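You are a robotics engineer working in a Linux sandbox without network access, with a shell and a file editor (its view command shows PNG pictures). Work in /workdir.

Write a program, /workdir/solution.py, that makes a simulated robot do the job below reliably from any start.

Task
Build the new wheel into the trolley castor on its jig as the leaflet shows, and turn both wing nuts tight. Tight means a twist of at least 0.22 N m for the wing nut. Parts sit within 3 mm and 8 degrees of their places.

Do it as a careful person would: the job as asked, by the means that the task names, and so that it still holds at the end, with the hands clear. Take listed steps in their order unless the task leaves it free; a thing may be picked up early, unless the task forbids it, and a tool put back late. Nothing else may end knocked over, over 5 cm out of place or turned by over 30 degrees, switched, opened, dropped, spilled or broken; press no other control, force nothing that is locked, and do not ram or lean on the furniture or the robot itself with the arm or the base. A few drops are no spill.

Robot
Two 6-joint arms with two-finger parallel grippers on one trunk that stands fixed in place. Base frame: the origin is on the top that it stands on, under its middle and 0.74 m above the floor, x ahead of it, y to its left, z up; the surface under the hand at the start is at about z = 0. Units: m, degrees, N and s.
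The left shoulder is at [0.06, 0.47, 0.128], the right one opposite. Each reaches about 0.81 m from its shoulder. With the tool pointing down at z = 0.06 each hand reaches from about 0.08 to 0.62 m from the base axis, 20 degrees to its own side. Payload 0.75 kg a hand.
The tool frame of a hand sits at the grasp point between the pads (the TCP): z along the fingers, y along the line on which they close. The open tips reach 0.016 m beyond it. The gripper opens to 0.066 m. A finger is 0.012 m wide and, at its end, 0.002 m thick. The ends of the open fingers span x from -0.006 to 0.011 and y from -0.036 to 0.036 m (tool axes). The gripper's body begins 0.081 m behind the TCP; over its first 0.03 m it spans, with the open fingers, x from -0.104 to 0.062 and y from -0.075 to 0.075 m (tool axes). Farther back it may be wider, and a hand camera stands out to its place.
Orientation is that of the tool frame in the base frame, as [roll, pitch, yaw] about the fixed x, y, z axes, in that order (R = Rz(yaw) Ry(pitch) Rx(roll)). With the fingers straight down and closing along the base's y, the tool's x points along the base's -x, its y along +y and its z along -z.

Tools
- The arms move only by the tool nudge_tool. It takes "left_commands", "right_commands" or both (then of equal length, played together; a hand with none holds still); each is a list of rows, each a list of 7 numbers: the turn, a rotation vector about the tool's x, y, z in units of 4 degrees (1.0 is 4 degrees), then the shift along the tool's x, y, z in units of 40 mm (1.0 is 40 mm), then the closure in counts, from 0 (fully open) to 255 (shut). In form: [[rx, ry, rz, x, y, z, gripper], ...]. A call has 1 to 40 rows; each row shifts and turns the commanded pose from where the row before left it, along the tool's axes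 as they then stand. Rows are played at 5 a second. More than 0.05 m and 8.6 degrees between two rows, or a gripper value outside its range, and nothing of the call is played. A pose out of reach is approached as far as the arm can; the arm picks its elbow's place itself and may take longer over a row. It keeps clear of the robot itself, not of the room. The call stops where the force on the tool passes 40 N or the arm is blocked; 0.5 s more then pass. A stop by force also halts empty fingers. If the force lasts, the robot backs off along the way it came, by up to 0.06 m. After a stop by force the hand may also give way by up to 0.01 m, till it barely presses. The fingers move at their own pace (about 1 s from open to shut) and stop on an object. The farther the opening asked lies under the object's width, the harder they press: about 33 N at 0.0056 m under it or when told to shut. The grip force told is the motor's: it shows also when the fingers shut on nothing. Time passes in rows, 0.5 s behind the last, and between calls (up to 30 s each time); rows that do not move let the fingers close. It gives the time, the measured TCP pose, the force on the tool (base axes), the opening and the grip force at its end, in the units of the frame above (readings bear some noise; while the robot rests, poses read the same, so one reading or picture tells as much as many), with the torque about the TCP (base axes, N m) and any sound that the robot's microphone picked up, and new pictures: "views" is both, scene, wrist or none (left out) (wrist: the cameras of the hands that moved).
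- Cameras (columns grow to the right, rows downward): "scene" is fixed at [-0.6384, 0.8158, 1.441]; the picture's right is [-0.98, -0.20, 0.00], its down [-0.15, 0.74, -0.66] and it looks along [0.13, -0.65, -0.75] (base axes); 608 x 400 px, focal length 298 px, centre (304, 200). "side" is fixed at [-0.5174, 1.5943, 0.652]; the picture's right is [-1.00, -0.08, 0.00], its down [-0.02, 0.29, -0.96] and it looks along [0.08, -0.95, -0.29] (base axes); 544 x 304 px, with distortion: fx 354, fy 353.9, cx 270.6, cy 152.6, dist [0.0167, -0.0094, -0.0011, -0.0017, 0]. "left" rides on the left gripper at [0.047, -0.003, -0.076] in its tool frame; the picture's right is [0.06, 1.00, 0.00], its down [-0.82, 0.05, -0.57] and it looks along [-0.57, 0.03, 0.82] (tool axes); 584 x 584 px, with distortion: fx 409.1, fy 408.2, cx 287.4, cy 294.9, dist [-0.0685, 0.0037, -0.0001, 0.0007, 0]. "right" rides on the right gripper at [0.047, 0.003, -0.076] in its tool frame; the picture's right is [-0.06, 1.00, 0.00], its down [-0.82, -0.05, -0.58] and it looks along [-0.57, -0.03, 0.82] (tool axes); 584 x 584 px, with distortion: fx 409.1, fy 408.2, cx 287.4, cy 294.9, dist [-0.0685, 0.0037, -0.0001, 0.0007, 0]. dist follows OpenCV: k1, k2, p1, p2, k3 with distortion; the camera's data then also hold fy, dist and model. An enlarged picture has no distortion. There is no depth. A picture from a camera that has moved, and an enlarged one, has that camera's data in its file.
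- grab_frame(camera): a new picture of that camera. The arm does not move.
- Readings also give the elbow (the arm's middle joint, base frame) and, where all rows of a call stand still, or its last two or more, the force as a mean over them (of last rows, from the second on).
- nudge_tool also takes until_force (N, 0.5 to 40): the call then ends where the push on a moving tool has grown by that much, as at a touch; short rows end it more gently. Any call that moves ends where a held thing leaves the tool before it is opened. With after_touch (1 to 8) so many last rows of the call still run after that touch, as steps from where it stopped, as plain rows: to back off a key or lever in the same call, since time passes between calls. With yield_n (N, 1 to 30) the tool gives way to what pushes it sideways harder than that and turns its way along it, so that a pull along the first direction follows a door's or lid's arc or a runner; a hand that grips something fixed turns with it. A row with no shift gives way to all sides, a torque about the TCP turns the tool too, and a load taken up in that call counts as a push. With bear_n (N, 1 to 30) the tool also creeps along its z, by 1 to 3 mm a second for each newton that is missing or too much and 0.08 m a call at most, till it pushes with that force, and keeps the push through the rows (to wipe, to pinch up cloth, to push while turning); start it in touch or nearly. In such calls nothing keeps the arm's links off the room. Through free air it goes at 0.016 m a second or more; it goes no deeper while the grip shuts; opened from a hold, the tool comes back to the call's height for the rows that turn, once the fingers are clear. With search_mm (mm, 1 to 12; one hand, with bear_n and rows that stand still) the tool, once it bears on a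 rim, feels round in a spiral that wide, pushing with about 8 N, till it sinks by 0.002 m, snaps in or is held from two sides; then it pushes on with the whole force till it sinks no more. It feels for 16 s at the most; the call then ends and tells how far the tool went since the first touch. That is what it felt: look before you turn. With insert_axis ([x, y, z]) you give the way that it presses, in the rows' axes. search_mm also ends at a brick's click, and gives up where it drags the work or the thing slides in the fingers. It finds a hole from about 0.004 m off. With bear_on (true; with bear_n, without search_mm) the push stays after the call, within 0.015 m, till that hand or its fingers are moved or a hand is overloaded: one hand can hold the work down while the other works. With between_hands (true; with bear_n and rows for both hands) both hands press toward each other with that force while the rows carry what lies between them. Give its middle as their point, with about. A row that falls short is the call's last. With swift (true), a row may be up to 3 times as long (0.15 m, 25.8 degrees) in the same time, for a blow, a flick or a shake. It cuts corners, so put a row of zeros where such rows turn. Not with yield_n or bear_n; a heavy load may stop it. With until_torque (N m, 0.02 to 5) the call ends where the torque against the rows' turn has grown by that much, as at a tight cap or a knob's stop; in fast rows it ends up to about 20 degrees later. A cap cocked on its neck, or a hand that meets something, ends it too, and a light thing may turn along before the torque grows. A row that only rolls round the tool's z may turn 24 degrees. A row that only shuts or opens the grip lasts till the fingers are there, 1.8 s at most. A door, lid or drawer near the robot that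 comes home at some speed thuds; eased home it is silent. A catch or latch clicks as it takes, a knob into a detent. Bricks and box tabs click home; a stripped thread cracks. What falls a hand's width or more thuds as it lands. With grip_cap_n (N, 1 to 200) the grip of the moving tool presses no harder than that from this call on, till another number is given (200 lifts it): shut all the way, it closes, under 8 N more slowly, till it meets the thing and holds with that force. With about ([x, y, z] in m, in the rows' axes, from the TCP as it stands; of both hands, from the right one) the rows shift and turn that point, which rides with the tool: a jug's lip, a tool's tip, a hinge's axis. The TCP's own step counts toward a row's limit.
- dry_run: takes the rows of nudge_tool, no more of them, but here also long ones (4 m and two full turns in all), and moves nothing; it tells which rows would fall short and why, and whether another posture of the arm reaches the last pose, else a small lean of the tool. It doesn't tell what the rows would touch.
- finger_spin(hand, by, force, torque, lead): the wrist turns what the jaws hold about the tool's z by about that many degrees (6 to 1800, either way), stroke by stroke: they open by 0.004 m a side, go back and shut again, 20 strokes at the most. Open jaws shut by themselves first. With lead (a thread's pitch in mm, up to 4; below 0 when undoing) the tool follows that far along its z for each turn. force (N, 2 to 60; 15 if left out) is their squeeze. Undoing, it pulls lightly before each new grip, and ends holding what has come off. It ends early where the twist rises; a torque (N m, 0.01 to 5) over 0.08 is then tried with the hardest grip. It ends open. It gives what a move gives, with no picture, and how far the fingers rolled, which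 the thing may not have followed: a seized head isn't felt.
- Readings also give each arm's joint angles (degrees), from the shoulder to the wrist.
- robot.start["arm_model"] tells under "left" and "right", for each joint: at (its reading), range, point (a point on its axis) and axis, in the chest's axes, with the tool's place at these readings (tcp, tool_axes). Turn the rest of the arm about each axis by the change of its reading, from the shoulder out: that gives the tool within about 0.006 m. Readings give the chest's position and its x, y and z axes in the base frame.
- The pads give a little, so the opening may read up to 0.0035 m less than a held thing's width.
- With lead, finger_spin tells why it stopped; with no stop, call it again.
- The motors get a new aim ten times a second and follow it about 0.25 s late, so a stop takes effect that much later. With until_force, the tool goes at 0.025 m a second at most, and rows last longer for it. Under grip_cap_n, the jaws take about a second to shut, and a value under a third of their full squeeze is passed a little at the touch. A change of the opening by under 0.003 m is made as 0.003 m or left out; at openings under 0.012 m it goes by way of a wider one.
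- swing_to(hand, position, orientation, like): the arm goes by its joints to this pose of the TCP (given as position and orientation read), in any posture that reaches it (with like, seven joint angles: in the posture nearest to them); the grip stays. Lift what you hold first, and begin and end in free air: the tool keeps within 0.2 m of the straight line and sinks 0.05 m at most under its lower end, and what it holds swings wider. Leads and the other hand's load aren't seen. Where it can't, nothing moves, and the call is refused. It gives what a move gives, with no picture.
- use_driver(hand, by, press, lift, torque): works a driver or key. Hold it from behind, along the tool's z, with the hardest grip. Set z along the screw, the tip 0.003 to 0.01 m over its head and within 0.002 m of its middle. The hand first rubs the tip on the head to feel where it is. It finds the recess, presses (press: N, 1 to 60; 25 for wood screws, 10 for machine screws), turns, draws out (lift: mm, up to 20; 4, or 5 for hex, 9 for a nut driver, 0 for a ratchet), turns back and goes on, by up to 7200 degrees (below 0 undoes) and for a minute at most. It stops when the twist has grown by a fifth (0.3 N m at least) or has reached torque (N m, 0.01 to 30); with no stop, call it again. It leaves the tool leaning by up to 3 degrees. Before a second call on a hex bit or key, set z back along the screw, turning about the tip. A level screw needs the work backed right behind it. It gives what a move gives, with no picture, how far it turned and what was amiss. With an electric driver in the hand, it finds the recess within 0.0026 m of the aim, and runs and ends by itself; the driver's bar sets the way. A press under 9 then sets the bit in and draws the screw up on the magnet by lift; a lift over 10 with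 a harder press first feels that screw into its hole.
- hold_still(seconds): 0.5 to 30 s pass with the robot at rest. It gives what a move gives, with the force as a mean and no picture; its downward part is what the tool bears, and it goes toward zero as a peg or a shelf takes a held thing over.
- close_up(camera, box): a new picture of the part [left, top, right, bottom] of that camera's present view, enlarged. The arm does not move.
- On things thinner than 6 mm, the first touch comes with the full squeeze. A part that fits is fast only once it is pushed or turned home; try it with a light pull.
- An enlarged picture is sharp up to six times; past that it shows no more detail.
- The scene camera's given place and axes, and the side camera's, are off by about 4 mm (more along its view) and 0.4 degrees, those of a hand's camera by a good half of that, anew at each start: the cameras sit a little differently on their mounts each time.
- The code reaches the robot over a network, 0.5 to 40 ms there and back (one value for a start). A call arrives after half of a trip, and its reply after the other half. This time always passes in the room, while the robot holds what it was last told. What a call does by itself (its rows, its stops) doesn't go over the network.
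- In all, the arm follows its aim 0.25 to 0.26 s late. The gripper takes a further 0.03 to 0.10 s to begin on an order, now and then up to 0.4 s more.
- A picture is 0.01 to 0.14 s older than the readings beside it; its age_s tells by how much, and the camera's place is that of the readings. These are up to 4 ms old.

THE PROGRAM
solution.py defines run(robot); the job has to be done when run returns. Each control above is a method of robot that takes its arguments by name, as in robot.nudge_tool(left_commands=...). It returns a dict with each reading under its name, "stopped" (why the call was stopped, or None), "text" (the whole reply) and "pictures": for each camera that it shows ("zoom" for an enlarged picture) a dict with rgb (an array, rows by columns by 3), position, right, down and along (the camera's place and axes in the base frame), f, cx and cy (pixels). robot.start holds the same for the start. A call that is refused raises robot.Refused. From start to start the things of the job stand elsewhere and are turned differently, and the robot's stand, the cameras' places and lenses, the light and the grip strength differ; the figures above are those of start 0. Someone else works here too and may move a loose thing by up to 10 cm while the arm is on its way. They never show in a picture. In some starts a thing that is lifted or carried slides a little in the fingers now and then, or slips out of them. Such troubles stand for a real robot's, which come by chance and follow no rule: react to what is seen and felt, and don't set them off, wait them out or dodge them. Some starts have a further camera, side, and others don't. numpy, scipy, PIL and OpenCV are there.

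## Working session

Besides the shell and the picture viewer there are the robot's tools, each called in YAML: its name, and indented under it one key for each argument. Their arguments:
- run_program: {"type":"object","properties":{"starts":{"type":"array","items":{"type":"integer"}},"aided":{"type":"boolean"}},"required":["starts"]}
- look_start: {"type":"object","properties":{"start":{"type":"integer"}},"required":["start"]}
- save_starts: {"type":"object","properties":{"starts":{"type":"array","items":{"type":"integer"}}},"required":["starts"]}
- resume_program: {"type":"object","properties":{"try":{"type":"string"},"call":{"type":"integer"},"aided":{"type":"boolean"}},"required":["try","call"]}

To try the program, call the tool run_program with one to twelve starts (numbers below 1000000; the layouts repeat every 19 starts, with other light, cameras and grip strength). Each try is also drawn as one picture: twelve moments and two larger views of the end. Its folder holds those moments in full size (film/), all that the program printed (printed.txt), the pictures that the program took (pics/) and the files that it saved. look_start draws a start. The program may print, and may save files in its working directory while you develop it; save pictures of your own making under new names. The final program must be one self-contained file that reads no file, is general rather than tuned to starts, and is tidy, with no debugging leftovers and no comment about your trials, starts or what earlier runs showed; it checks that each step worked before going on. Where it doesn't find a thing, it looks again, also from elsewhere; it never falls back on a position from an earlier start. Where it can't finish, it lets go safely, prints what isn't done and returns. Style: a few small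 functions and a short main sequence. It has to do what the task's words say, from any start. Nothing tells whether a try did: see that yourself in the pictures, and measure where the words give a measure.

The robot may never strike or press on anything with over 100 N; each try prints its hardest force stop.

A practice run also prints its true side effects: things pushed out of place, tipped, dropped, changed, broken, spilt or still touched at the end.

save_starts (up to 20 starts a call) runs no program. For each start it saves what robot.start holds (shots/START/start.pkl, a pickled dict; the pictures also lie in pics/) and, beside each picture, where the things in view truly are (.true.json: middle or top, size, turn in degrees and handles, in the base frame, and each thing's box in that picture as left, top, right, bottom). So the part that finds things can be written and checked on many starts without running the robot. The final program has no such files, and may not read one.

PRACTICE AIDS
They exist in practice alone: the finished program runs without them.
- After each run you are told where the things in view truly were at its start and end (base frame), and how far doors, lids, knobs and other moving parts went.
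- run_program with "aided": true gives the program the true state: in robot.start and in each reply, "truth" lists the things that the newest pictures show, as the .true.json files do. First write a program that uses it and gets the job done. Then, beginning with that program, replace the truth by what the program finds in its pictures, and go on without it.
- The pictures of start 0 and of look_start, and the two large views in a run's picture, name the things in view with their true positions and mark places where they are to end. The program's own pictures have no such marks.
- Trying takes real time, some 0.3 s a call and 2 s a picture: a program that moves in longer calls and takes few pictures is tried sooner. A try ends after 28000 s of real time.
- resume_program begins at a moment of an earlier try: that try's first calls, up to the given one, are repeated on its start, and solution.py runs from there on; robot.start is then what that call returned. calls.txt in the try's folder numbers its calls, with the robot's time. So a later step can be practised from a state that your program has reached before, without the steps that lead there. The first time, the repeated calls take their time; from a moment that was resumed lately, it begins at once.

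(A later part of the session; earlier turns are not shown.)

```bash
cd /workdir && ls && wc -l src/*.py && cat dev/mk.sh dev/build.sh
```

```text
__pycache__
dev
exp
pics
runs
shots
solution.py
src
start0
   96 src/10_base.py
  206 src/20_view.py
   47 src/30_jig.py
  167 src/35_parts.py
  232 src/40_arm.py
  131 src/50_calib.py
  105 src/60_find.py
  204 src/70_handle.py
 1188 total
#!/bin/bash
# mk.sh experiment.py : solution.py = sources + harness + experiment
cd /workdir; dev/build.sh; cat src/[0-8]*.py dev/hook.py $1 > solution.py; python3 -m py_compile solution.py
#!/bin/bash
cd /workdir; cat src/[0-8]*.py | grep -v '  # dev$' > dev/core.py
```

```bash
cd /workdir && cat src/10_base.py src/20_view.py src/30_jig.py
```

```text
from itertools import chain

import cv2
import numpy as np
from scipy.optimize import least_squares
from scipy.spatial.transform import Rotation

MM = 0.001
X, Y, UP = np.eye(3)
DOWN = np.diag([-1.0, 1.0, -1.0])


# ---------------------------------------------------------------- geometry

def turn(vector):
    """Rotation matrix of a rotation vector."""
    return cv2.Rodrigues(np.asarray(vector, float))[0]


def turn_of(matrix):
    """Rotation vector of a rotation matrix."""
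    return Rotation.from_matrix(matrix).as_rotvec()


def about(axis, degrees):
    return turn(np.radians(degrees) * axis)


def unit(v):
    return v / np.maximum(np.linalg.norm(v, axis=-1, keepdims=True), 1e-12)


def norm(v):
    return float(np.linalg.norm(v))


def heading(v):
    return float(np.degrees(np.arctan2(v[1], v[0])))


def wrap(degrees, period=360.0):
    return (degrees + period / 2) % period - period / 2


def align(a, b):
    """The least rotation that takes direction a to direction b."""
    axis = np.cross(a, b)
    return turn(unit(axis) * np.arctan2(norm(axis), a @ b))


class Pose:
    """A rigid transform; called with points, it carries them along."""

    def __init__(self, R=np.eye(3), t=(0, 0, 0)):
        self.R, self.t = np.array(R, float), np.array(t, float)

    def __call__(self, points):
        return np.asarray(points) @ self.R.T + self.t

    def __matmul__(self, other):
        return Pose(self.R @ other.R, self(other.t))

    def inverse(self):
        return Pose(self.R.T, -self.t @ self.R)

    def moved(self, shift):
        return Pose(self.R, self.t + shift)

    def nudged(self, step):
        return Pose(turn(step[3:]) @ self.R, self.t + step[:3])

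    def step_to(self, other):
        return np.r_[other.t - self.t, turn_of(other.R @ self.R.T)]

    @property
    def axis(self):
        return self.R[:, 2]

    @property
    def yaw(self):
        return heading(self.R[:, 0])

    @property
    def tilt(self):
        return float(np.degrees(np.arccos(np.clip(self.R[2, 2], -1, 1))))


def flat_pose(position, yaw=0.0):
    return Pose(about(UP, yaw), position)


def squared_up(matrix):
    u, _, v = np.linalg.svd(np.array(matrix, float))
    return u @ v


# ---------------------------------------------------------------- pictures

# Two convex bodies that cover a finger and its carriage (mm, tool axes, y from the pad outward).
FINGER_BODIES = (
    [(9.5, 0, 15.7), (-0.9, 0, 15.7), (9.5, 2, 15.7), (-25, 6, -50), (22, 30, -50), (22, 1, -50)],
    [(32, 2, -50), (32, 50, -50), (20, 2, -62), (20, 50, -62), (0, 3, -50)])


class View:
    """A picture, freed of distortion, and the pose of its camera.

    `warmth` and `green` tell how much a pixel's colour differs from `neutral`, that of the table.
    """

    def __init__(self, picture, camera, neutral=(0.0, 0.0)):
        rgb = picture["rgb"]
        self.camera = camera
        self.focal = np.array([picture["f"], picture.get("fy", picture["f"])])
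        self.centre = np.array([picture["cx"], picture["cy"]], float)
        if "dist" in picture:
            K = np.array([[self.focal[0], 0, self.centre[0]], [0, self.focal[1], self.centre[1]], [0, 0, 1]])
            rgb = cv2.undistort(rgb, K, np.array(picture["dist"], float))
        self.rgb = cv2.GaussianBlur(rgb.astype(np.float32), (0, 0), 0.8)
        self.tone = np.sqrt(self.rgb / max(np.percentile(self.rgb, 80), 40) + 0.03)
        red, green, blue = np.log(self.rgb + 6).transpose(2, 0, 1)
        self.warmth, self.green = red - blue - float(neutral[0]), green - (red + blue) / 2 - float(neutral[1])
        self.free = np.zeros(rgb.shape[:2], np.uint8)
        self.free[3:-3, 3:-3] = 1

    def pixels(self, points):
        local = (np.asarray(points) - self.camera.t) @ self.camera.R
        return local[..., :2] / np.maximum(local[..., 2:], 0.005) * self.focal + self.centre

    def rays(self, pixels):
        flat = (np.asarray(pixels, float) - self.centre) / self.focal
        return np.concatenate([flat, np.ones(flat.shape[:-1] + (1,))], -1) @ self.camera.R.T

    def on_plane(self, pixels, z):
        rays = self.rays(pixels)
        return self.camera.t + rays * (z - self.camera.t[2]) / np.minimum(rays[..., 2:], -1e-3)

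    def scale(self, point):
        """Pixels per metre at a point."""
        return self.focal[0] / max((point - self.camera.t) @ self.camera.axis, 0.02)

    def hide(self, points, margin=1.0 * MM):
        """Leave out what the convex body round these points covers."""
        hull = cv2.convexHull(np.clip(self.pixels(points), -2e4, 2e4).round().astype(np.int32))
        cv2.fillConvexPoly(self.free, hull, 0)
        cv2.polylines(self.free, [hull], True, 0, int(2 * margin * self.scale(points[0])) + 2)

    def hide_fingers(self, tool, opening):
        for side in (-1, 1):
            for body in FINGER_BODIES:
                self.hide(tool((np.array(body) * MM + [0, opening / 2, 0]) * [1, side, 1]))

    def sample(self, image, pixels):
        pixels = np.asarray(pixels, np.float32)
        return cv2.remap(image, pixels[..., 0], pixels[..., 1], cv2.INTER_LINEAR)

    def shows(self, points):
        return self.sample(self.free, self.pixels(points).reshape(-1, 1, 2))[:, 0] > 0


def plan_grid(centre, half, step):
    """Points of a level square round a centre: rows go along x, columns along y."""
    ticks = np.arange(-round(half / step), round(half / step) + 1) * step
    return np.stack(np.meshgrid(ticks, ticks, [0.0], indexing="ij"), -1)[:, :, 0] + centre


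# ---------------------------------------------------------------- outlines and their fit
# An outline is a function of the eye's place in a thing's own frame. It returns the edges seen
# from there as rows of point and tangent, in mm.

def line(a, b, count=None):
    a, b = np.array(a, float), np.array(b, float)
    count = count or max(3, round(norm(b - a) / 3))
    points = a + (b - a) * (np.arange(count)[:, None] + 0.5) / count
    return np.hstack([points, np.tile(unit(b - a), (count, 1))])


def circle(radius, z, x=0.0, count=None, facing=None, span=360.0):
    """A level circle, or that arc of it which faces a direction."""
    count = count or int(np.clip(radius * 5, 24, 72) * span / 360) + 1
    angles = np.radians((np.arange(count) + 0.5) / count * span - span / 2 + (0 if facing is None else heading(facing)))
    c, s, zero = np.cos(angles), np.sin(angles), np.zeros(count)
    return np.stack([x + radius * c, radius * s, z + zero, -s, c, zero], 1)


def flanks(radius, low, high, eye, x=0.0, count=6):
    """The two lines along which an upright cylinder's wall turns out of sight."""
    to_eye = eye[:2] - [x, 0]
    spread = np.degrees(np.arccos(min(radius / norm(to_eye), 0.9)))
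    feet = [radius * about(UP, heading(to_eye) + side * spread)[:, 0] + [x, 0, 0] for side in (-1, 1)]
    return np.vstack([line(foot + low * UP, foot + high * UP, count) for foot in feet])


def slab(corners, low, high, eye):
    """The level part of the silhouette of an upright prism; its corners go anticlockwise."""
    edges = []
    for a, b in zip(corners, np.roll(corners, -1, 0)):
        faces_eye = (b[1] - a[1]) * (eye[0] - a[0]) - (b[0] - a[0]) * (eye[1] - a[1]) > 0
        z = low if faces_eye else high
        edges.append(line([*a, z], [*b, z])[1:-1])
    return np.vstack(edges)


def rectangle(x0, x1, half_width):
    return np.array([(x0, -half_width), (x1, -half_width), (x1, half_width), (x0, half_width)], float)


def edge_offsets(view, pixels, normals, reach, image=None):
    """Along each normal: where the best edge lies, and how strong it is.

    With an image of one channel, only edges count at which that channel falls along the normal.
    """
    steps = np.arange(-np.ceil(reach) - 2, np.ceil(reach) + 2.1, 0.5)
    scan = pixels[:, None] + steps[:, None] * normals[:, None]
    across = normals[:, None, ::-1] * [1.2, -1.2]
    profile = sum(view.sample(view.tone if image is None else image, scan + k * across) for k in (-1, 0, 1)) / 3
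    slope = profile[:, :-4] - profile[:, 4:]
    if image is None:
        slope = np.linalg.norm(slope, axis=2)
    before, middle, after = slope[:, :-2], slope[:, 1:-1], slope[:, 2:]
    steps = steps[3:-3]
    peaks = (middle >= before) & (middle > after) & (view.sample(view.free, scan[:, 3:-3]) > 0)
    merit = np.where(peaks, np.sqrt(np.maximum(middle, 0)) * (1 - 0.6 * (steps / (reach + 1)) ** 2), 0)
    best = np.arange(len(pixels)), merit.argmax(1)
    bend = np.minimum(before[best] - 2 * middle[best] + after[best], -1e-6)
    return steps[best[1]] + 0.25 * (before[best] - after[best]) / bend, middle[best] * (merit[best] > 0)


def match_edges(view, outline, pose, reach, image=None):
    """The outline's points in sight, their normals in the picture, and the edges found there."""
    edges = outline(pose.inverse()(view.camera.t) / MM) * MM
    edges = edges[view.shows(pose(edges[:, :3]))]
    if len(edges) == 0:
        return np.zeros((0, 3)), np.zeros((0, 2)), np.zeros((0, 2)), np.zeros(0), np.zeros(0)
    pixels = view.pixels(pose(edges[:, :3]))
    normals = unit(view.pixels(pose(edges[:, :3] + 0.1 * edges[:, 3:])) - pixels)[:, ::-1] * [-1, 1]
    offsets, strength = edge_offsets(view, pixels, normals, reach, image)
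    return edges[:, :3], normals, pixels + offsets[:, None] * normals, offsets, strength


def fit(views, outline, pose, reaches, doubt, images=None):
    """Move a pose till its outline lies on the edges that the views show.

    reaches: how far to look for edges in each round (mm). doubt: how far off the given pose may
    be, as three shifts (mm) and three turns (degrees). The result also carries `support`, the
    share of the outline in sight that lies on an edge, and `seen`, the number of such points.
    """
    first, prior = pose, np.diag(1 / (np.array(doubt) * ([MM] * 3 + [np.pi / 180] * 3)) ** 2)
    for reach in reaches:
        spans = [max(reach * MM * view.scale(pose.t), 1.5) for view in views]
        matches = [match_edges(view, outline, pose, span, images and images[i])
                   for i, (view, span) in enumerate(zip(views, spans))]
        for _ in range(4):
            hessian, gradient = prior.copy(), prior @ pose.step_to(first)
            for view, span, (points, normals, found, _, strength) in zip(views, spans, matches):
                placed = pose(points)
                miss = ((found - view.pixels(placed)) * normals).sum(1)
                by_shift = np.stack([((view.pixels(placed + 1e-5 * axis) - view.pixels(placed)) * normals).sum(1)
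                                     for axis in np.eye(3)], 1) / 1e-5
                jacobian = np.hstack([by_shift, np.cross(placed - pose.t, by_shift)])
                width = max(span / 3, 0.5)
                weight = np.clip(strength / 0.06 - 0.3, 0, 1) / (1 + (miss / width) ** 2) / (2 * width) ** 2
                hessian += jacobian.T @ (weight[:, None] * jacobian)
                gradient += jacobian.T @ (weight * miss)
            pose = pose.nudged(np.linalg.solve(hessian, gradient))
    hits = []
    for i, view in enumerate(views):
        near = max(0.2 * MM * view.scale(pose.t), 0.8)
        _, _, _, offsets, strength = match_edges(view, outline, pose, 2 * near, images and images[i])
        hits += list((np.abs(offsets) < near) & (strength > 0.03))
    pose.seen, pose.support = int(np.sum(hits)), float(np.sum(hits) / max(len(hits), 12))
    pose.information = hessian - prior
    return pose


def match(view, outline, poses, half, step):
    """Shift each pose level by up to `half` to where its outline fits best; the best `score` comes first."""
    centre = np.mean([pose.t for pose in poses], 0)
    stencils = []
    for pose in poses:
        edges = outline(pose.inverse()(view.camera.t) / MM) * MM
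        points, ahead = (view.on_plane(view.pixels(pose(edges[:, :3] + k * edges[:, 3:])), centre[2]) for k in (0, 0.1))
        stencils.append((np.round((points - centre)[:, :2] / step).astype(int), unit((ahead - points)[:, :2])))
    rim, size = max(np.abs(cells).max() for cells, _ in stencils), 2 * round(half / step) + 1
    pixels = view.pixels(plan_grid(centre, (size // 2 + rim) * step, step))
    spread = 0.5 * step * view.scale(centre)
    plan = view.sample(cv2.GaussianBlur(view.tone, (0, 0), spread) if spread > 0.8 else view.tone, pixels)
    gx, gy = (cv2.Sobel(plan, cv2.CV_32F, 1 - axis, axis) / 8 for axis in (1, 0))
    power = (gx * gx + gy * gy).sum(2) + 0.012 ** 2
    free = cv2.erode(view.sample(view.free, pixels), np.ones((3, 3)))
    across, slant = (gy * gy - gx * gx).sum(2) / power * free, (-2 * gx * gy).sum(2) / power * free
    found = []
    for pose, (cells, tangents) in zip(poses, stencils):
        score = np.zeros((size, size), np.float32)
        for (i, j), (c, s) in zip(cells + rim, tangents.tolist()):
            score += (c * c - s * s) * across[i:i + size, j:j + size] + 2 * c * s * slant[i:i + size, j:j + size]
        at = np.unravel_index(score.argmax(), score.shape)
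        found.append(pose.moved(np.r_[np.array(at) - size // 2, 0] * step))
        found[-1].score = score[at] / len(cells)
    return sorted(found, key=lambda pose: -pose.score)


# ---------------------------------------------------------------- the jig

AXLE, STUD, TIP = -60.0, 10.0, 82.0


def jig_base(eye):
    return slab(rectangle(-109.7, 109.7, 49.7), 0.3, 12.0, eye)


def jig_outline(eye):
    edges = [jig_base(eye), circle(3, TIP, AXLE), circle(3, TIP, STUD)]
    edges.append(line((-69, -17.8, 22.2 if eye[1] < -18 else 24), (-20, -17.8, 22.2 if eye[1] < -18 else 24)))
    edges.append(line((-69, 17.8, 22.2 if eye[1] > 18 else 24), (-20, 17.8, 22.2 if eye[1] > 18 else 24)))
    if np.hypot(eye[0] - AXLE, eye[1]) > 40:
        edges.append(flanks(3.87, 40, 64, eye, AXLE))
    return np.vstack(edges)


def blueness(view):
    return np.clip(-view.warmth, 0.15, 0.6) * 1.6


def jig_guess(view):
    """Where a blue slab of the jig's size lies best in the view."""
    step = 4 * MM
    grid = plan_grid(np.array([0.25, view.camera.t[1], 12 * MM]), 0.32, step)
    pixels = view.pixels(grid)
    blue = view.sample(view.free * ((view.warmth < -0.42) * 2 - 1).astype(np.float32), pixels)
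    spots = plan_grid(np.zeros(3), 0.14, step) / MM
    best = (0, None)
    for yaw in range(0, 180, 4):
        x, y, _ = np.abs(spots @ about(UP, yaw)).transpose(2, 0, 1)
        beyond = np.maximum(x - 110, y - 50)
        pattern = (beyond < -2) * ((y > 22) | (x > 85)) * 1.0 - 0.7 * (beyond > 4) * (beyond < 20)
        score = cv2.filter2D(blue, -1, pattern.astype(np.float32), borderType=cv2.BORDER_CONSTANT)
        at = np.unravel_index(score.argmax(), score.shape)
        if score[at] > best[0]:
            best = (score[at], flat_pose(grid[at] * [1, 1, 0], yaw))
    return best[1]


def fit_jig(views, pose, rough=True):
    if rough:
        pose = fit(views[:1], jig_base, pose, (14, 9, 5, 2.5), (20, 20, 10, 5, 5, 10), [blueness(views[0])])
    return fit(views, jig_outline, pose, (2.5, 1.5, 0.8, 0.5), (8, 8, 5, 3, 3, 3))
```

```bash
cd /workdir && cat src/35_parts.py src/40_arm.py
```

```text
# ---------------------------------------------------------------- the parts
# Each part's own frame stands in the middle of its foot, with z up its bore.

WING = np.array([(8.8, 2.1), (11.7, 2.1), (18.8, 12.3), (17.4, 17.6), (15.6, 18.9), (12.3, 18.9), (10.3, 17.6), (6.5, 9.8)])
HOLES = 35.0        # from the side plate's lug to either hole; its x points to the stud's hole


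def tube(eye, radius, height, rings):
    """A round body: the rings on the face that is seen, its wall's flanks, and its other end."""
    flip = eye[2] < height / 2
    side, rise = norm(eye[:2]), (-eye[2] if flip else eye[2] - height)
    span = 2 * np.degrees(np.arccos(min(radius / side, 1)))
    wall = height * (side - radius) / norm(eye)
    edges = [circle(ring, height) for ring in rings] if rise > 0 else [circle(radius - 0.4, height, facing=eye, span=span)]
    if wall > 2.5:
        edges += [circle(radius - 0.3, 0.2, facing=eye, span=span), flanks(radius, 0.8, height - 0.8, eye, count=int(wall / 1.3))]
    edges = np.vstack(edges)
    if flip:
        edges[:, 2] = height - edges[:, 2]
    return edges


def guard_outline(eye):
    return np.vstack([circle(28.9, 4.8), circle(8.2, 6.0), circle(4.2, 5.7)])


def bearing_outline(eye):
    return tube(eye, 10.95, 7.0, (9.52, 6.22))


def spacer_outline(eye):
    return tube(eye, 6.95, 12.0, (6.41, 4.95))


def washer_outline(eye):
    return tube(eye, 11.0, 2.0, (10.6, 4.72))


def wheel_outline(eye):
    return np.vstack([circle(ring, 26.0) for ring in (38.83, 35.19, 15.65, 12.3)])


def plate_outline(eye):
    edges = [line((-44, y, 3), (44, y, 3)) for y in (-18.1, 18.1)] + [line((x, -10, 3), (x, 10, 3)) for x in (-53, 47.8)]
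    edges += [circle(4.45, 3.0, x) for x in (-HOLES, HOLES)] + [slab(rectangle(-11.3, 11.3, 7.8), 11.6, 11.6, eye)]
    return np.vstack(edges)


def inside_nut(points):
    x, y, z = np.moveaxis(points, -1, 0)
    inside = (np.abs(y) < 1.7) & (np.abs(x) > 6.5)
    for a, b in zip(WING[:-1], WING[1:]):
        inside &= (b[0] - a[0]) * (z - a[1]) - (b[1] - a[1]) * (np.abs(x) - a[0]) > 0.3 * norm(b - a)
    return inside | (np.hypot(x, y) < 8.3) & (np.hypot(x, y) > 5.2) & (np.abs(z - 4.5) < 4.1)


def nut_outline(eye):
    edges = [tube(eye, 8.9, 9.0, (8.57, 4.93))]
    for a, b in zip(WING[:-1], WING[1:]):
        for side in (-1, 1):
            wall_seen = (b[1] - a[1]) * (side * eye[0] - a[0]) - (b[0] - a[0]) * (eye[2] - a[1]) > 0
            for y in (-1.9, 1.9):
                if wall_seen or y * (eye[1] - y) > 0:
                    edges.append(line((side * a[0], y, a[1]), (side * b[0], y, b[1]), max(1, round(norm(b - a) / 1.6))))
    edges = np.vstack(edges)
    rays = edges[:, None, :3] + np.arange(1, 25, 1.2)[:, None] * unit(eye - edges[:, None, :3])
    return edges[~inside_nut(rays).any(1)]


def is_steel(view):
    return (view.warmth < -0.09) & (view.warmth > -0.42) | (view.rgb.min(2) > 235)


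def is_red(view):
    return (view.warmth > 0.3) & (view.green < -0.15)


def is_brass(view):
    return (view.warmth > 0.28) & (view.green > 0.1)


class Kind:
    """What is known of one kind of part (mm)."""

    def __init__(self, name, outline, colour, size, grip, face, level, turns=((0, 0),), yaws=range(0, 360, 15)):
        self.name, self.outline, self.colour = name, outline, colour
        self.radius, self.height = np.array(size) * MM
        self.middle = UP * self.height / 2
        self.grain = min(self.radius, 14 * MM + self.radius / 5) / 22     # the step of a search for it
        self.width, self.hold, self.rim = np.array(grip) * MM   # fingers: opening, ends over its foot, opening to press it
        self.yaws = yaws                # the ways in which the hand can stand to it
        self.face = face * MM           # points of its surface that show its colour
        self.level = level * MM         # about how high its foot lies in store
        self.turns = [about(UP, yaw) @ about(X, tilt) for yaw, tilt in turns]     # the ways in which it can lie

    def hull(self, pose):
        """Points round the whole of the part."""
        if self.outline is plate_outline:
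            return pose(np.array([(x, y, z) for x in (-53, 48) for y in (-18, 18) for z in (0, 6)]) * MM)
        return pose(np.vstack([circle(self.radius / MM, z, count=16)[:, :3] for z in (0, self.height / MM)]) * MM)


def all_round(tilt, period, step):
    return [(yaw, tilt) for yaw in range(0, period, step)]


GUARD = Kind("thread guard", guard_outline, is_red, (29, 6), (58, 0.5, 13), circle(20, 5)[:, :3], 10)
BEARING = Kind("bearing", bearing_outline, is_steel, (11, 7), (22, 2.0, 16), circle(8, 7)[:, :3], 10)
SPACER = Kind("brass spacer", spacer_outline, is_brass, (7, 12), (14, 4, 10.5), np.vstack([circle(6, z)[:, :3] for z in (2, 6, 10)]), 4,
              [(0, 0)] + all_round(90, 180, 12))
WHEEL = Kind("wheel", wheel_outline, is_steel, (48, 26), (31.4, 19, 26), circle(37, 25)[:, :3], 10)
PLATE = Kind("side plate", plate_outline, is_steel, (53, 12), (16, 5, 8), np.vstack([line((-45, y, 3), (45, y, 3))[:, :3] for y in (-13, 13)]), 14,
             all_round(0, 360, 5), (0, 180))
WASHER = Kind("washer", washer_outline, is_steel, (11, 2), (22, -1.5, 14), circle(8, 2)[:, :3], 12)
NUT = Kind("wing nut", nut_outline, is_steel, (19, 20), (37.6, 10.5, 0), np.vstack([circle(6.5, 6)[:, :3], line((10, 0, 8), (15, 0, 17), 8)[:, :3], line((-10, 0, 8), (-15, 0, 17), 8)[:, :3]]), 3,
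           all_round(0, 180, 10) + all_round(90, 360, 12) + all_round(122, 360, 12) + all_round(150, 360, 12), (90, 270))


def refine(view, kind, pose, start=1.0, doubt=(10, 10, 10, 6, 6, 10)):
    """Fit a part's pose closely."""
    pixel = 1 / (MM * view.scale(pose.t))
    size = start * kind.radius / MM / 12
    return fit([view], kind.outline, pose, [max(size * k, 2 * pixel, 0.25) for k in (1.5, 1, 0.6, 0.35, 0.2)], doubt)


def has_colour(view, kind, pose):
    face = pose(kind.face)
    face = face[view.shows(face)]
    return len(face) >= 5 and view.sample(kind.colour(view).astype(np.float32), view.pixels(face)[:, None]).mean() > 0.6


def home_in(view, kind, pose, half):
    """The best fit of a part that lies about as in a pose, but up to `half` aside and a little nearer or farther."""
    sight = pose(kind.middle) - view.camera.t
    poses = [pose.moved(share * sight) for share in np.linspace(-0.075, 0.075, 7)]
    step = max(kind.grain / 2, 0.8 / view.scale(pose.t))
    starts = match(view, kind.outline, poses, half, step)[:3]
    return max((refine(view, kind, start, 0.5) for start in starts), key=merit)


def merit(pose):
    return pose.support * min(pose.seen / 40, 1)


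def recognise(view, kind, point, half, closely=False):
    """The best pose for a part whose middle is seen within `half` of a point, or None."""
    poses = [Pose(R, point - R @ kind.middle) for R in kind.turns]
    poses = match(view, kind.outline, poses, half, max(kind.grain, 0.8 / view.scale(point)))
    poses = [pose for pose in poses[:4] if pose.score > 0.75 * poses[0].score]
    poses = [refine(view, kind, pose) for pose in poses] + [home_in(view, kind, pose, 3 * MM) for pose in poses if closely]
    return max((pose for pose in poses if has_colour(view, kind, pose)), key=merit, default=None)


def blobs(view, kind):
    """Places on the table where there is a patch of the part's colour and size."""
    step = 2 * MM
    grid = plan_grid(np.r_[view.camera.t[:2], kind.level + kind.height / 2], 0.36, step)
    pixels = view.pixels(grid)
    near = (norm(view.camera.t[2]) * 1.0 > np.linalg.norm((grid - view.camera.t)[..., :2], axis=2)) & (grid[..., 0] < 0.45)
    colour = view.sample((kind.colour(view) * view.free).astype(np.float32), pixels) * near
    width = min(kind.radius, 0.008 + kind.radius / 2) / step
    inner, outer = (cv2.GaussianBlur(colour, (0, 0), k * width) for k in (0.6, 1.6))
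    score = inner - outer
    peaks = np.argwhere((score == cv2.dilate(score, np.ones((7, 7)))) & (score > 0.1))
    return [grid[tuple(at)] for at in sorted(peaks, key=lambda at: -score[tuple(at)])[:14]]


# ---------------------------------------------------------------- the arms

OPENING = 66.0 * MM
PAD = np.array([2.0, 0.0, 12.0]) * MM     # the middle of the pads' ends, in the tool frame
FINGER_END = 15.7 * MM


class Trouble(Exception):
    """A step did not work."""


def finger_outline(opening):
    """The edges of both fingers, each with the finger on the same hand of its tangent."""
    edges = [((8.4, 0, 15.7), (-2.0, 0, 15.7), 8), ((-2.0, 0, 15.7), (-18.6, 4.6, -30), 24),
             ((13.0, 13.1, -10), (7.9, 2.1, 15.7), 20)]
    rows = []
    for side in (-1, 1):
        for a, b, count in edges:
            ends = [(np.array(end) + [0, opening / MM / 2, 0]) * [1, side, 1] for end in (a, b)]
            rows.append(line(*ends[::side], count + 2)[1:-1])
    return lambda eye: np.vstack(rows)


def picture_camera(picture):
    axes = np.stack([picture["right"], picture["down"], picture["along"]], 1)
    return Pose(squared_up(axes), picture["position"])


class Arm:
    """One arm. Its poses are true ones: the joints' offsets and friction are allowed for here."""

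    JOINTS = [0, 1, 3, 4, 5, 6]

    def __init__(self, robot, name):
        self.robot, self.name = robot, name
        start = robot.start
        model, chest = start["arm_model"][name], np.array(start["chest position"])
        self.home_angles = np.radians(model["at"])[self.JOINTS]
        self.limits = np.radians(model["range"])[self.JOINTS]
        self.points = np.array(model["point"])[self.JOINTS] + chest
        self.axes = unit(np.array(model["axis"])[self.JOINTS])
        self.home = Pose(squared_up(np.transpose(model["tool_axes"])), model["tcp"] + chest)
        self.shoulder = self.points[1]
        self.side = np.sign(self.shoulder[1])
        self.offsets = np.zeros(6)      # true joint angles less read ones
        self.lag = np.zeros(6)          # commanded joint angles less read ones
        self.closure = 0.0
        self.neutral = np.zeros(2)
        self.read(start)
        self.mount = self.tool.inverse() @ picture_camera(start["pictures"][name])

    # kinematics

    def chain(self, angles):
        """The tool's pose and its Jacobian."""
        R, t, points, axes = np.eye(3), np.zeros(3), [], []
        for point, axis, angle in zip(self.points, self.axes, angles - self.home_angles):
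            points.append(R @ point + t)
            axes.append(R @ axis)
            R = R @ turn(axis * angle)
            t = points[-1] - R @ point
        pose = Pose(R, t) @ self.home
        return pose, np.vstack([np.cross(axes, pose.t - points).T, np.transpose(axes)])

    def solve(self, pose, angles):
        """The joint angles near the given ones for a pose, and by how much they miss it."""
        for _ in range(30):
            reached, jacobian = self.chain(angles)
            miss = reached.step_to(pose)
            if norm(miss) < 1e-5:
                break
            step = np.linalg.solve(jacobian.T @ jacobian + 1e-5 * np.eye(6), jacobian.T @ miss)
            angles = angles + step * min(1, 0.4 / np.abs(step).max())
        return angles, norm(miss)

    def posture(self, pose):
        """The read joint angles for a true pose, or None where it is not well within reach."""
        outward = pose.t - 0.2 * pose.axis - self.shoulder
        if norm(outward) > 0.598:
            return None
        angles = np.radians([-self.side * heading(outward), 10, 80, 0, 85, 0])
        across = self.chain(angles)[0].R.T @ pose.R[:, 0]
        angles[5] = np.radians(heading(across)) * np.sign(self.axes[5] @ self.home.axis)
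        angles, miss = self.solve(pose, angles)
        angles = np.radians(wrap(np.degrees(angles - self.offsets)))
        margin = np.radians([5, 4, 10, 70, 4, 4])
        inside = np.all(angles > self.limits[:, 0] + margin) and np.all(angles < self.limits[:, 1] - margin)
        return angles if miss < 1e-3 and inside and angles[4] > 0.25 else None

    def read(self, reply):
        self.reply = reply
        rotation = Rotation.from_euler("xyz", reply[f"{self.name}_orientation"], degrees=True).as_matrix()
        angles = np.radians(reply[f"{self.name}_joint angles"])[self.JOINTS]
        self.angles = self.solve(Pose(rotation, reply[f"{self.name}_position"]), angles)[0]
        self.opening = reply[f"{self.name}_grip_width"]
        self.force = np.array(reply[f"{self.name}_contact_force"])

    @property
    def tool(self):
        return self.chain(self.angles + self.offsets)[0]

    # motion

    def play(self, angles):
        """How far each joint's command has to lead for the joint to move at all."""
        reach = norm((self.chain(angles)[0].t - self.shoulder)[:2])
        return np.radians([0.15, 1.5 * reach, 0.28, 0.1, 0.08, 0.03])

    def follow(self, path, **options):
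        """Lead the joints through these read angles, a row for each."""
        before, lag = self.angles, self.lag
        command, rows = self.chain(before + lag)[0], []
        for angles in path:
            play = self.play(angles)
            lag = np.clip(lag + 20 * (angles - before), -play, play)
            target = self.chain(angles + lag)[0]
            step = command.inverse() @ target
            rows.append([*(np.degrees(turn_of(step.R)) / 4), *(step.t / 0.04), self.closure])
            before, command = angles, target
        origin = self.angles
        self.send(rows, **options)
        moved = self.angles - origin
        trailing = (np.abs(moved) > play + 0.003) & (len(path) < 3)
        self.lag = np.where(trailing, np.sign(moved) * play, np.clip(before + lag - self.angles, -play, play))

    def send(self, rows, **options):
        rows = [[float(value) for value in row] for row in rows]
        self.read(self.robot.nudge_tool(**{f"{self.name}_commands": rows}, views="none", **options))
        if self.reply["stopped"]:  # dev
            note("STOPPED", why=self.reply["stopped"])  # dev

    def glide(self, pose, pace=30 * MM, **options):
        """Go straight to a pose, by `pace` a row at the most. Tells whether nothing stopped the arm."""
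        goal, start = self.posture(pose), self.tool
        if goal is None:
            raise Trouble(f"the {self.name} arm cannot reach {pose.t.round(3)}")
        origin, swing = self.angles, np.degrees(np.abs(goal - self.angles))
        count = max(norm(pose.t - start.t) / pace, (swing[0] + swing[5]) / 6.0, swing[1:5].sum() / 12.0, swing[3:5].sum() / 6)
        if count > 3:
            shares = np.linspace(0, 1, int(np.ceil(count * 1.3)) + 2)[1:]
            shares = shares - 0.3 * np.sin(2 * np.pi * shares) / (2 * np.pi)
        else:
            shares = np.linspace(0, 1, int(np.ceil(count + 1e-6)) + 1)[1:]
        path = []
        for share in shares:
            between = origin + share * (goal - origin) + self.offsets
            target = Pose(self.chain(between)[0].R, start.t + share * (pose.t - start.t))
            path.append(self.solve(target, between)[0] - self.offsets)
        for first in range(0, len(path), 40):
            self.follow(path[first:first + 40], **options)
            if self.reply["stopped"]:
                return False
        return True

    def raised(self, pose, point, rise):
        """The pose from which `settle` comes down by `rise` to a pose."""
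        out = (pose(point) - self.shoulder) * [1, 1, 0]
        R = turn(0.75 * rise * np.cross(out, UP) / (out @ out)) @ pose.R
        return Pose(R, pose(point) + rise * UP - R @ point)

    def settle(self, pose, point=PAD, across=0.5 * MM, guided=-np.inf, stride=2.5 * MM, patience=3):
        """Bring a point of the tool over its place in a pose and down to it. Returns how far above it stays.

        Only the shoulder lowers it and only light joints steer it, so that a touch does not push it aside.
        Below the height `guided` it is no longer steered. It gives up after `patience` strides without headway.
        """
        stalls = rounds = 0
        while True:
            tool, jacobian = self.chain(self.angles + self.offsets)
            miss = np.r_[pose(point) - tool(point), tool.step_to(pose)[3:]]
            high = -miss[2]
            steered = tool(point)[2] > guided
            sinking = high > 0.7 * MM and stalls < patience
            rounds += not sinking
            note("settle", miss=miss, force=self.force)  # dev
            if not sinking and (not steered or norm(miss[:2]) < across or rounds > 2):
                return high
            miss *= 0.65 * steered
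            miss[2] = -min(high, stride) * sinking
            jacobian[:3] += np.cross(jacobian[3:].T, tool.R @ point).T
            joints = [3, 4, 5] + [1] * bool(sinking) + [0] * bool(abs(miss[3:] @ jacobian[3:, 3]) > 0.009)
            weights = np.array([1, 1, 1 if sinking else 0, 0.01, 0.01, 0.01])
            step = np.zeros(6)
            step[joints] = np.linalg.lstsq(weights[:, None] * jacobian[:, joints], weights * miss, rcond=None)[0]
            self.follow([self.angles + step * min(1, 0.03 / max(np.abs(step).max(), 1e-9))])
            if sinking:
                stalls = stalls + 1 if self.tool(point)[2] - tool(point)[2] > 0.3 * miss[2] else 0

    def spread(self, opening):
        """Let the fingers go to this opening during the next move."""
        self.closure = float(np.clip(255 * (1 - opening / OPENING), 0, 255))

    def grip(self, opening, **options):
        self.spread(opening)
        self.send([[0] * 6 + [self.closure]], **options)

    # sight

    def view_of(self, picture):
        view = View(picture, self.tool @ self.mount, self.neutral)
        view.hide_fingers(self.tool, self.opening)
        return view

    def look(self):
        return self.view_of(self.robot.grab_frame(camera=self.name)["pictures"][self.name])

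    def look_closely(self, point, width):
        """An enlarged picture of what lies within `width` round a point."""
        lens = self.robot.start["pictures"][self.name]
        local = (self.tool @ self.mount).inverse()(point)
        flat, size = local[:2] / local[2], min(lens["rgb"].shape[:2])
        middle = flat * (1 + lens["dist"][0] * (flat @ flat)) * lens["f"] + [lens["cx"], lens["cy"]]
        half = int(np.clip(width * lens["f"] / local[2], size / 6, size - 2) / 2)
        column, row = (int(value) for value in np.clip(middle, half, size - 1 - half))
        box = [column - half, row - half, column + half, row + half]
        return self.view_of(self.robot.close_up(camera=self.name, box=box)["pictures"]["zoom"])

    def find_mount(self):
        """Correct the camera's place on the hand by where it sees the fingers, and its colours by the table."""
        picture = self.robot.grab_frame(camera=self.name)["pictures"][self.name]
        view = self.view_of(picture)
        spots = plan_grid(self.tool.t * [1, 1, 0] + 0.1 * X, 0.2, 0.01).reshape(-1, 3)
        pixels = view.pixels(spots[view.shows(spots)])[:, None]
        self.neutral += [np.median(view.sample(colour, pixels)) for colour in (view.warmth, view.green)]
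        view = View(picture, self.mount)
        darkness = -np.log(view.rgb.max(2) + 25) / 2
        fingers = fit([view], finger_outline(self.opening), Pose(), (6, 4, 2, 1, 0.5, 0.4), (3, 3, 3, .01, .01, .01), [darkness])
        if fingers.support > 0.6:
            self.mount = fingers.inverse() @ self.mount
        return fingers.support > 0.6
```

```bash
cd /workdir && cat src/50_calib.py src/60_find.py
```

```text
# ---------------------------------------------------------------- getting one's bearings

SAFE = 0.135        # the height of the tool on its ways


def hand_axes(yaw, pitch=0.0, roll=0.0):
    """Fingers down, with the camera looking toward `yaw`; a positive pitch makes it look steeper."""
    return about(UP, yaw) @ about(Y, pitch) @ about(X, roll) @ DOWN


def viewpoint(arm, point, distance, axes, slant=23.0):
    """The tool's pose from which its camera sees a point at a distance, `slant` off the fingers' line."""
    return Pose(axes, point - axes @ (arm.mount.t + distance * about(Y, -slant)[:, 2]))


def outward(arm, point):
    return heading(point - arm.shoulder)


def travel(arm, pose):
    """Go to a pose over the top of everything."""
    here = arm.tool
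    stops = [pose]
    if norm((pose.t - here.t)[:2]) > 12 * MM or norm(here.step_to(pose)[3:]) > 0.2:
        stops = [lifted(arm, here), lifted(arm, pose), pose]
    for stop in stops:
        if (stop is pose or norm(stop.t - arm.tool.t) > 4 * MM and norm(stop.t - pose.t) > MM) and not arm.glide(stop):
            raise Trouble(f"the {arm.name} arm was stopped: {arm.reply['stopped']}")


def lifted(arm, pose):
    """The pose at the safe height, drawn in toward the shoulder as far as that takes."""
    inward = unit((arm.shoulder - pose.t) * [1, 1, 0])
    for step in range(0, 60, 4):
        above = pose.moved(UP * max(SAFE - pose.t[2], 0) + inward * step * MM)
        if arm.posture(above) is not None:
            break
    return above


def park(arm):
    place = np.array([0.22, arm.side * 0.40, 0.19])
    travel(arm, Pose(hand_axes(0, 10), place))


def sight_jig(arm, guess=None):
    """The jig's pose as this arm's camera sees it now, or None."""
    view = arm.look()
    guesses = [guess] if guess else []
    rough = jig_guess(view)
    if rough:
        guesses += [rough, flat_pose(rough.t, rough.yaw + 180)]
    best = None
    for pose in guesses:
        pose = fit_jig([view], pose)
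        if pose.seen > 90 and pose.support > (best.support if best else 0.72):
            best = pose
        if best and best.support > 0.85:
            break
    return best


def adjust(arms, sightings, jig):
    """Fit the joints' offsets, the cameras' mounts and the jig's place to all sightings of the jig."""
    doubt = np.r_[np.radians([1.5, 1, 1, 4, 2, 3]), [0.25 * MM] * 3, np.radians([0.2] * 3)]

    def unpack(values):
        bodies = {}
        for arm, own in zip(arms, values[3:].reshape(-1, 12) * doubt):
            bodies[arm] = own[:6], Pose(t=PAD + own[6:9]) @ Pose(turn(own[9:])) @ Pose(t=-PAD) @ arm.first_mount
        return flat_pose(jig.t * [1, 1, 0] + [values[0] * MM, values[1] * MM, 0], jig.yaw + values[2]), bodies

    def misses(values):
        place, bodies = unpack(values)
        rows = [values[3:]]
        for arm, angles, seen, weight in sightings:
            offsets, mount = bodies[arm]
            rows.append(weight @ place.step_to(arm.chain(angles + offsets)[0] @ mount @ seen))
        return np.concatenate(rows)

    values = least_squares(misses, np.zeros(3 + 12 * len(arms))).x
    jig, bodies = unpack(least_squares(misses, values, loss="soft_l1", f_scale=2).x)
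    for arm in arms:
        arm.offsets, arm.mount = bodies[arm]
    return jig


def get_bearings(arms):
    """Find the jig, and learn from several views of it where each arm truly is."""
    noise = np.diag(np.r_[[0.25 * MM] * 3, np.radians([0.08] * 3)] ** 2)
    sightings, jig = [], None

    def note(arm, guess):
        pose = sight_jig(arm, guess)
        if pose is None:
            return guess
        spread = np.linalg.inv(pose.information + np.eye(6)) + noise
        weight = np.linalg.cholesky(np.linalg.inv(spread)).T
        sightings.append((arm, arm.angles, (arm.tool @ arm.mount).inverse() @ pose, weight))
        return adjust(arms, sightings, guess or pose)

    for arm in arms:
        park(arm)
        if not arm.find_mount():
            travel(arm, arm.tool.moved([0.08, 0, 0]))
            arm.find_mount()
        arm.first_mount = arm.mount
    for arm in arms:
        for y in (0.03, 0.14, -0.06):
            if jig is None:
                spot = np.array([0.24, arm.side * y, 0.02])
                pose = viewpoint(arm, spot, 0.30, hand_axes(outward(arm, spot)), 27)
                if arm.posture(pose) is not None:
                    travel(arm, pose)
                    jig = note(arm, None)
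        for yaw, pitch, roll in ((0, 0, 0), (-60, 5, 0), (0, 0, 15), (60, 5, 0), (130, 5, 0), (0, 0, -15), (0, -10, 0)):
            if jig is not None:
                spot = jig([0, 0, 0.02])
                axes = hand_axes(outward(arm, spot) - arm.side * yaw, pitch, roll)
                pose = viewpoint(arm, spot, 0.235, axes)
                inward = unit((arm.shoulder - spot) * [1, 1, 0])
                options = [pose.moved(inward * step) for step in (0, 0.03, 0.06)]
                for pose in [pose for pose in options if arm.posture(pose) is not None][:1]:
                    travel(arm, pose)
                    jig = note(arm, jig)
        park(arm)
    if jig is None:
        raise Trouble("the jig was not found")
    return jig


# ---------------------------------------------------------------- finding parts

class Bench:
    """The arms, and what they know of the table."""

    def __init__(self, robot):
        self.robot = robot
        self.arms = [Arm(robot, "left"), Arm(robot, "right")]
        self.jig = None
        self.views = []         # wide pictures of the table
        self.built = []         # the parts on the jig, with their poses in its frame
        self.busy = None

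    def use(self, arm):
        if self.busy not in (None, arm):
            park(self.busy)
        self.busy = arm

    def nearest_arms(self, point):
        return sorted(self.arms, key=lambda arm: norm(point - arm.shoulder))

    def hide_built(self, view):
        for kind, pose in self.built:
            view.hide(kind.hull(self.jig @ pose), 2 * MM)


BODY = np.array([(x, y, -81) for x in (-104, 62) for y in (-75, 75)]) * MM


def awkwardness(arm, pose):
    """The cost of a pose: for a wound-up wrist, and for the hand's body near the table's back or the trunk."""
    angles = arm.posture(pose)
    if angles is None:
        return np.inf
    body = pose(BODY)
    back = max((body[:, 0] - 0.4 * body[:, 2]).max() - 0.32, 0)
    sides = (body + np.roll(body, 1, 0)) / 2
    trunk = max(0.075 - np.linalg.norm(np.vstack([body, sides])[:, :2], axis=1).min(), 0)
    return 0.15 * angles[5] ** 2 + 60 * back + 100 * trunk


def easiest(arm, poses, cost=lambda pose: 0):
    """The pose of least cost, or None where none is in reach."""
    costs = [awkwardness(arm, pose) + cost(pose) for pose in poses]
    return poses[int(np.argmin(costs))] if np.isfinite(min(costs, default=np.inf)) else None


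def survey(bench, near):
    """Take wide pictures of the table, the nearest to a point first."""
    spots = [np.array([x, side * y, 0.01]) for side in (1, -1)
             for x, y in ((0.27, 0.26), (0.33, 0.39), (0.34, 0.15), (0.15, 0.15), (0.14, 0.31), (0.30, 0.04),
                          (0.17, 0.03), (0.05, 0.22), (0.30, 0.54))]
    for spot in [near] + sorted((spot for spot in spots if norm(spot - near) > 0.04), key=lambda spot: norm(spot - near)):
        arm = bench.nearest_arms(spot)[0]
        pose = easiest(arm, [viewpoint(arm, spot, 0.29, hand_axes(outward(arm, spot), 12), 20)])
        if pose:
            bench.use(arm)
            arm.spread(OPENING)
            travel(arm, pose)
            view = arm.look()
            bench.views.append(view)
            yield view


def candidates(bench, view, kind):
    """Poses in a wide picture that may be those of a loose part."""
    bench.hide_built(view)
    poses = [recognise(view, kind, point, 0.3 * kind.radius + 5 * MM) for point in blobs(view, kind)]
    return [pose for pose in poses if pose and pose.support > 0.45 and pose.seen > 20]


def inspect(bench, kind, point):
    """Look closely at where a part's middle may be. Returns the arm that did, its picture, and the part's pose."""
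    arm = bench.nearest_arms(point)[0]
    height = kind.height / 2 + 48 * MM + 0.7 * kind.radius
    pose = easiest(arm, [Pose(hand_axes(yaw), point + UP * height) for yaw in range(0, 360, 30)],
                   lambda pose: 0.5 * norm(arm.tool.step_to(pose)[3:]))
    if pose is None:
        return None
    bench.use(arm)
    arm.spread(OPENING)
    travel(arm, pose)
    view = arm.look_closely(point, 2 * kind.radius + 45 * MM)
    bench.hide_built(view)
    sample("inspect", view, kind, point=point)  # dev
    part = recognise(view, kind, point, 14 * MM, closely=True)
    note("inspect", view=view, kind=kind, pose=part)  # dev
    return (arm, view, part) if part and merit(part) > 0.62 else None


def find(bench, kind, near):
    """Find a loose part: in the pictures at hand, then in new ones, beginning near a point."""
    tried = []
    known = [pose for view in bench.views for pose in candidates(bench, view, kind)]
    for poses in chain([known], (candidates(bench, view, kind) for view in survey(bench, near))):
        for pose in sorted(poses, key=lambda pose: -pose.support):
            point = pose(kind.middle)
            if all(norm((point - other)[:2]) > 12 * MM for other in tried):
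                tried.append(point)
                found = inspect(bench, kind, point)
                if found:
                    return found
    raise Trouble(f"no {kind.name} was found")
```

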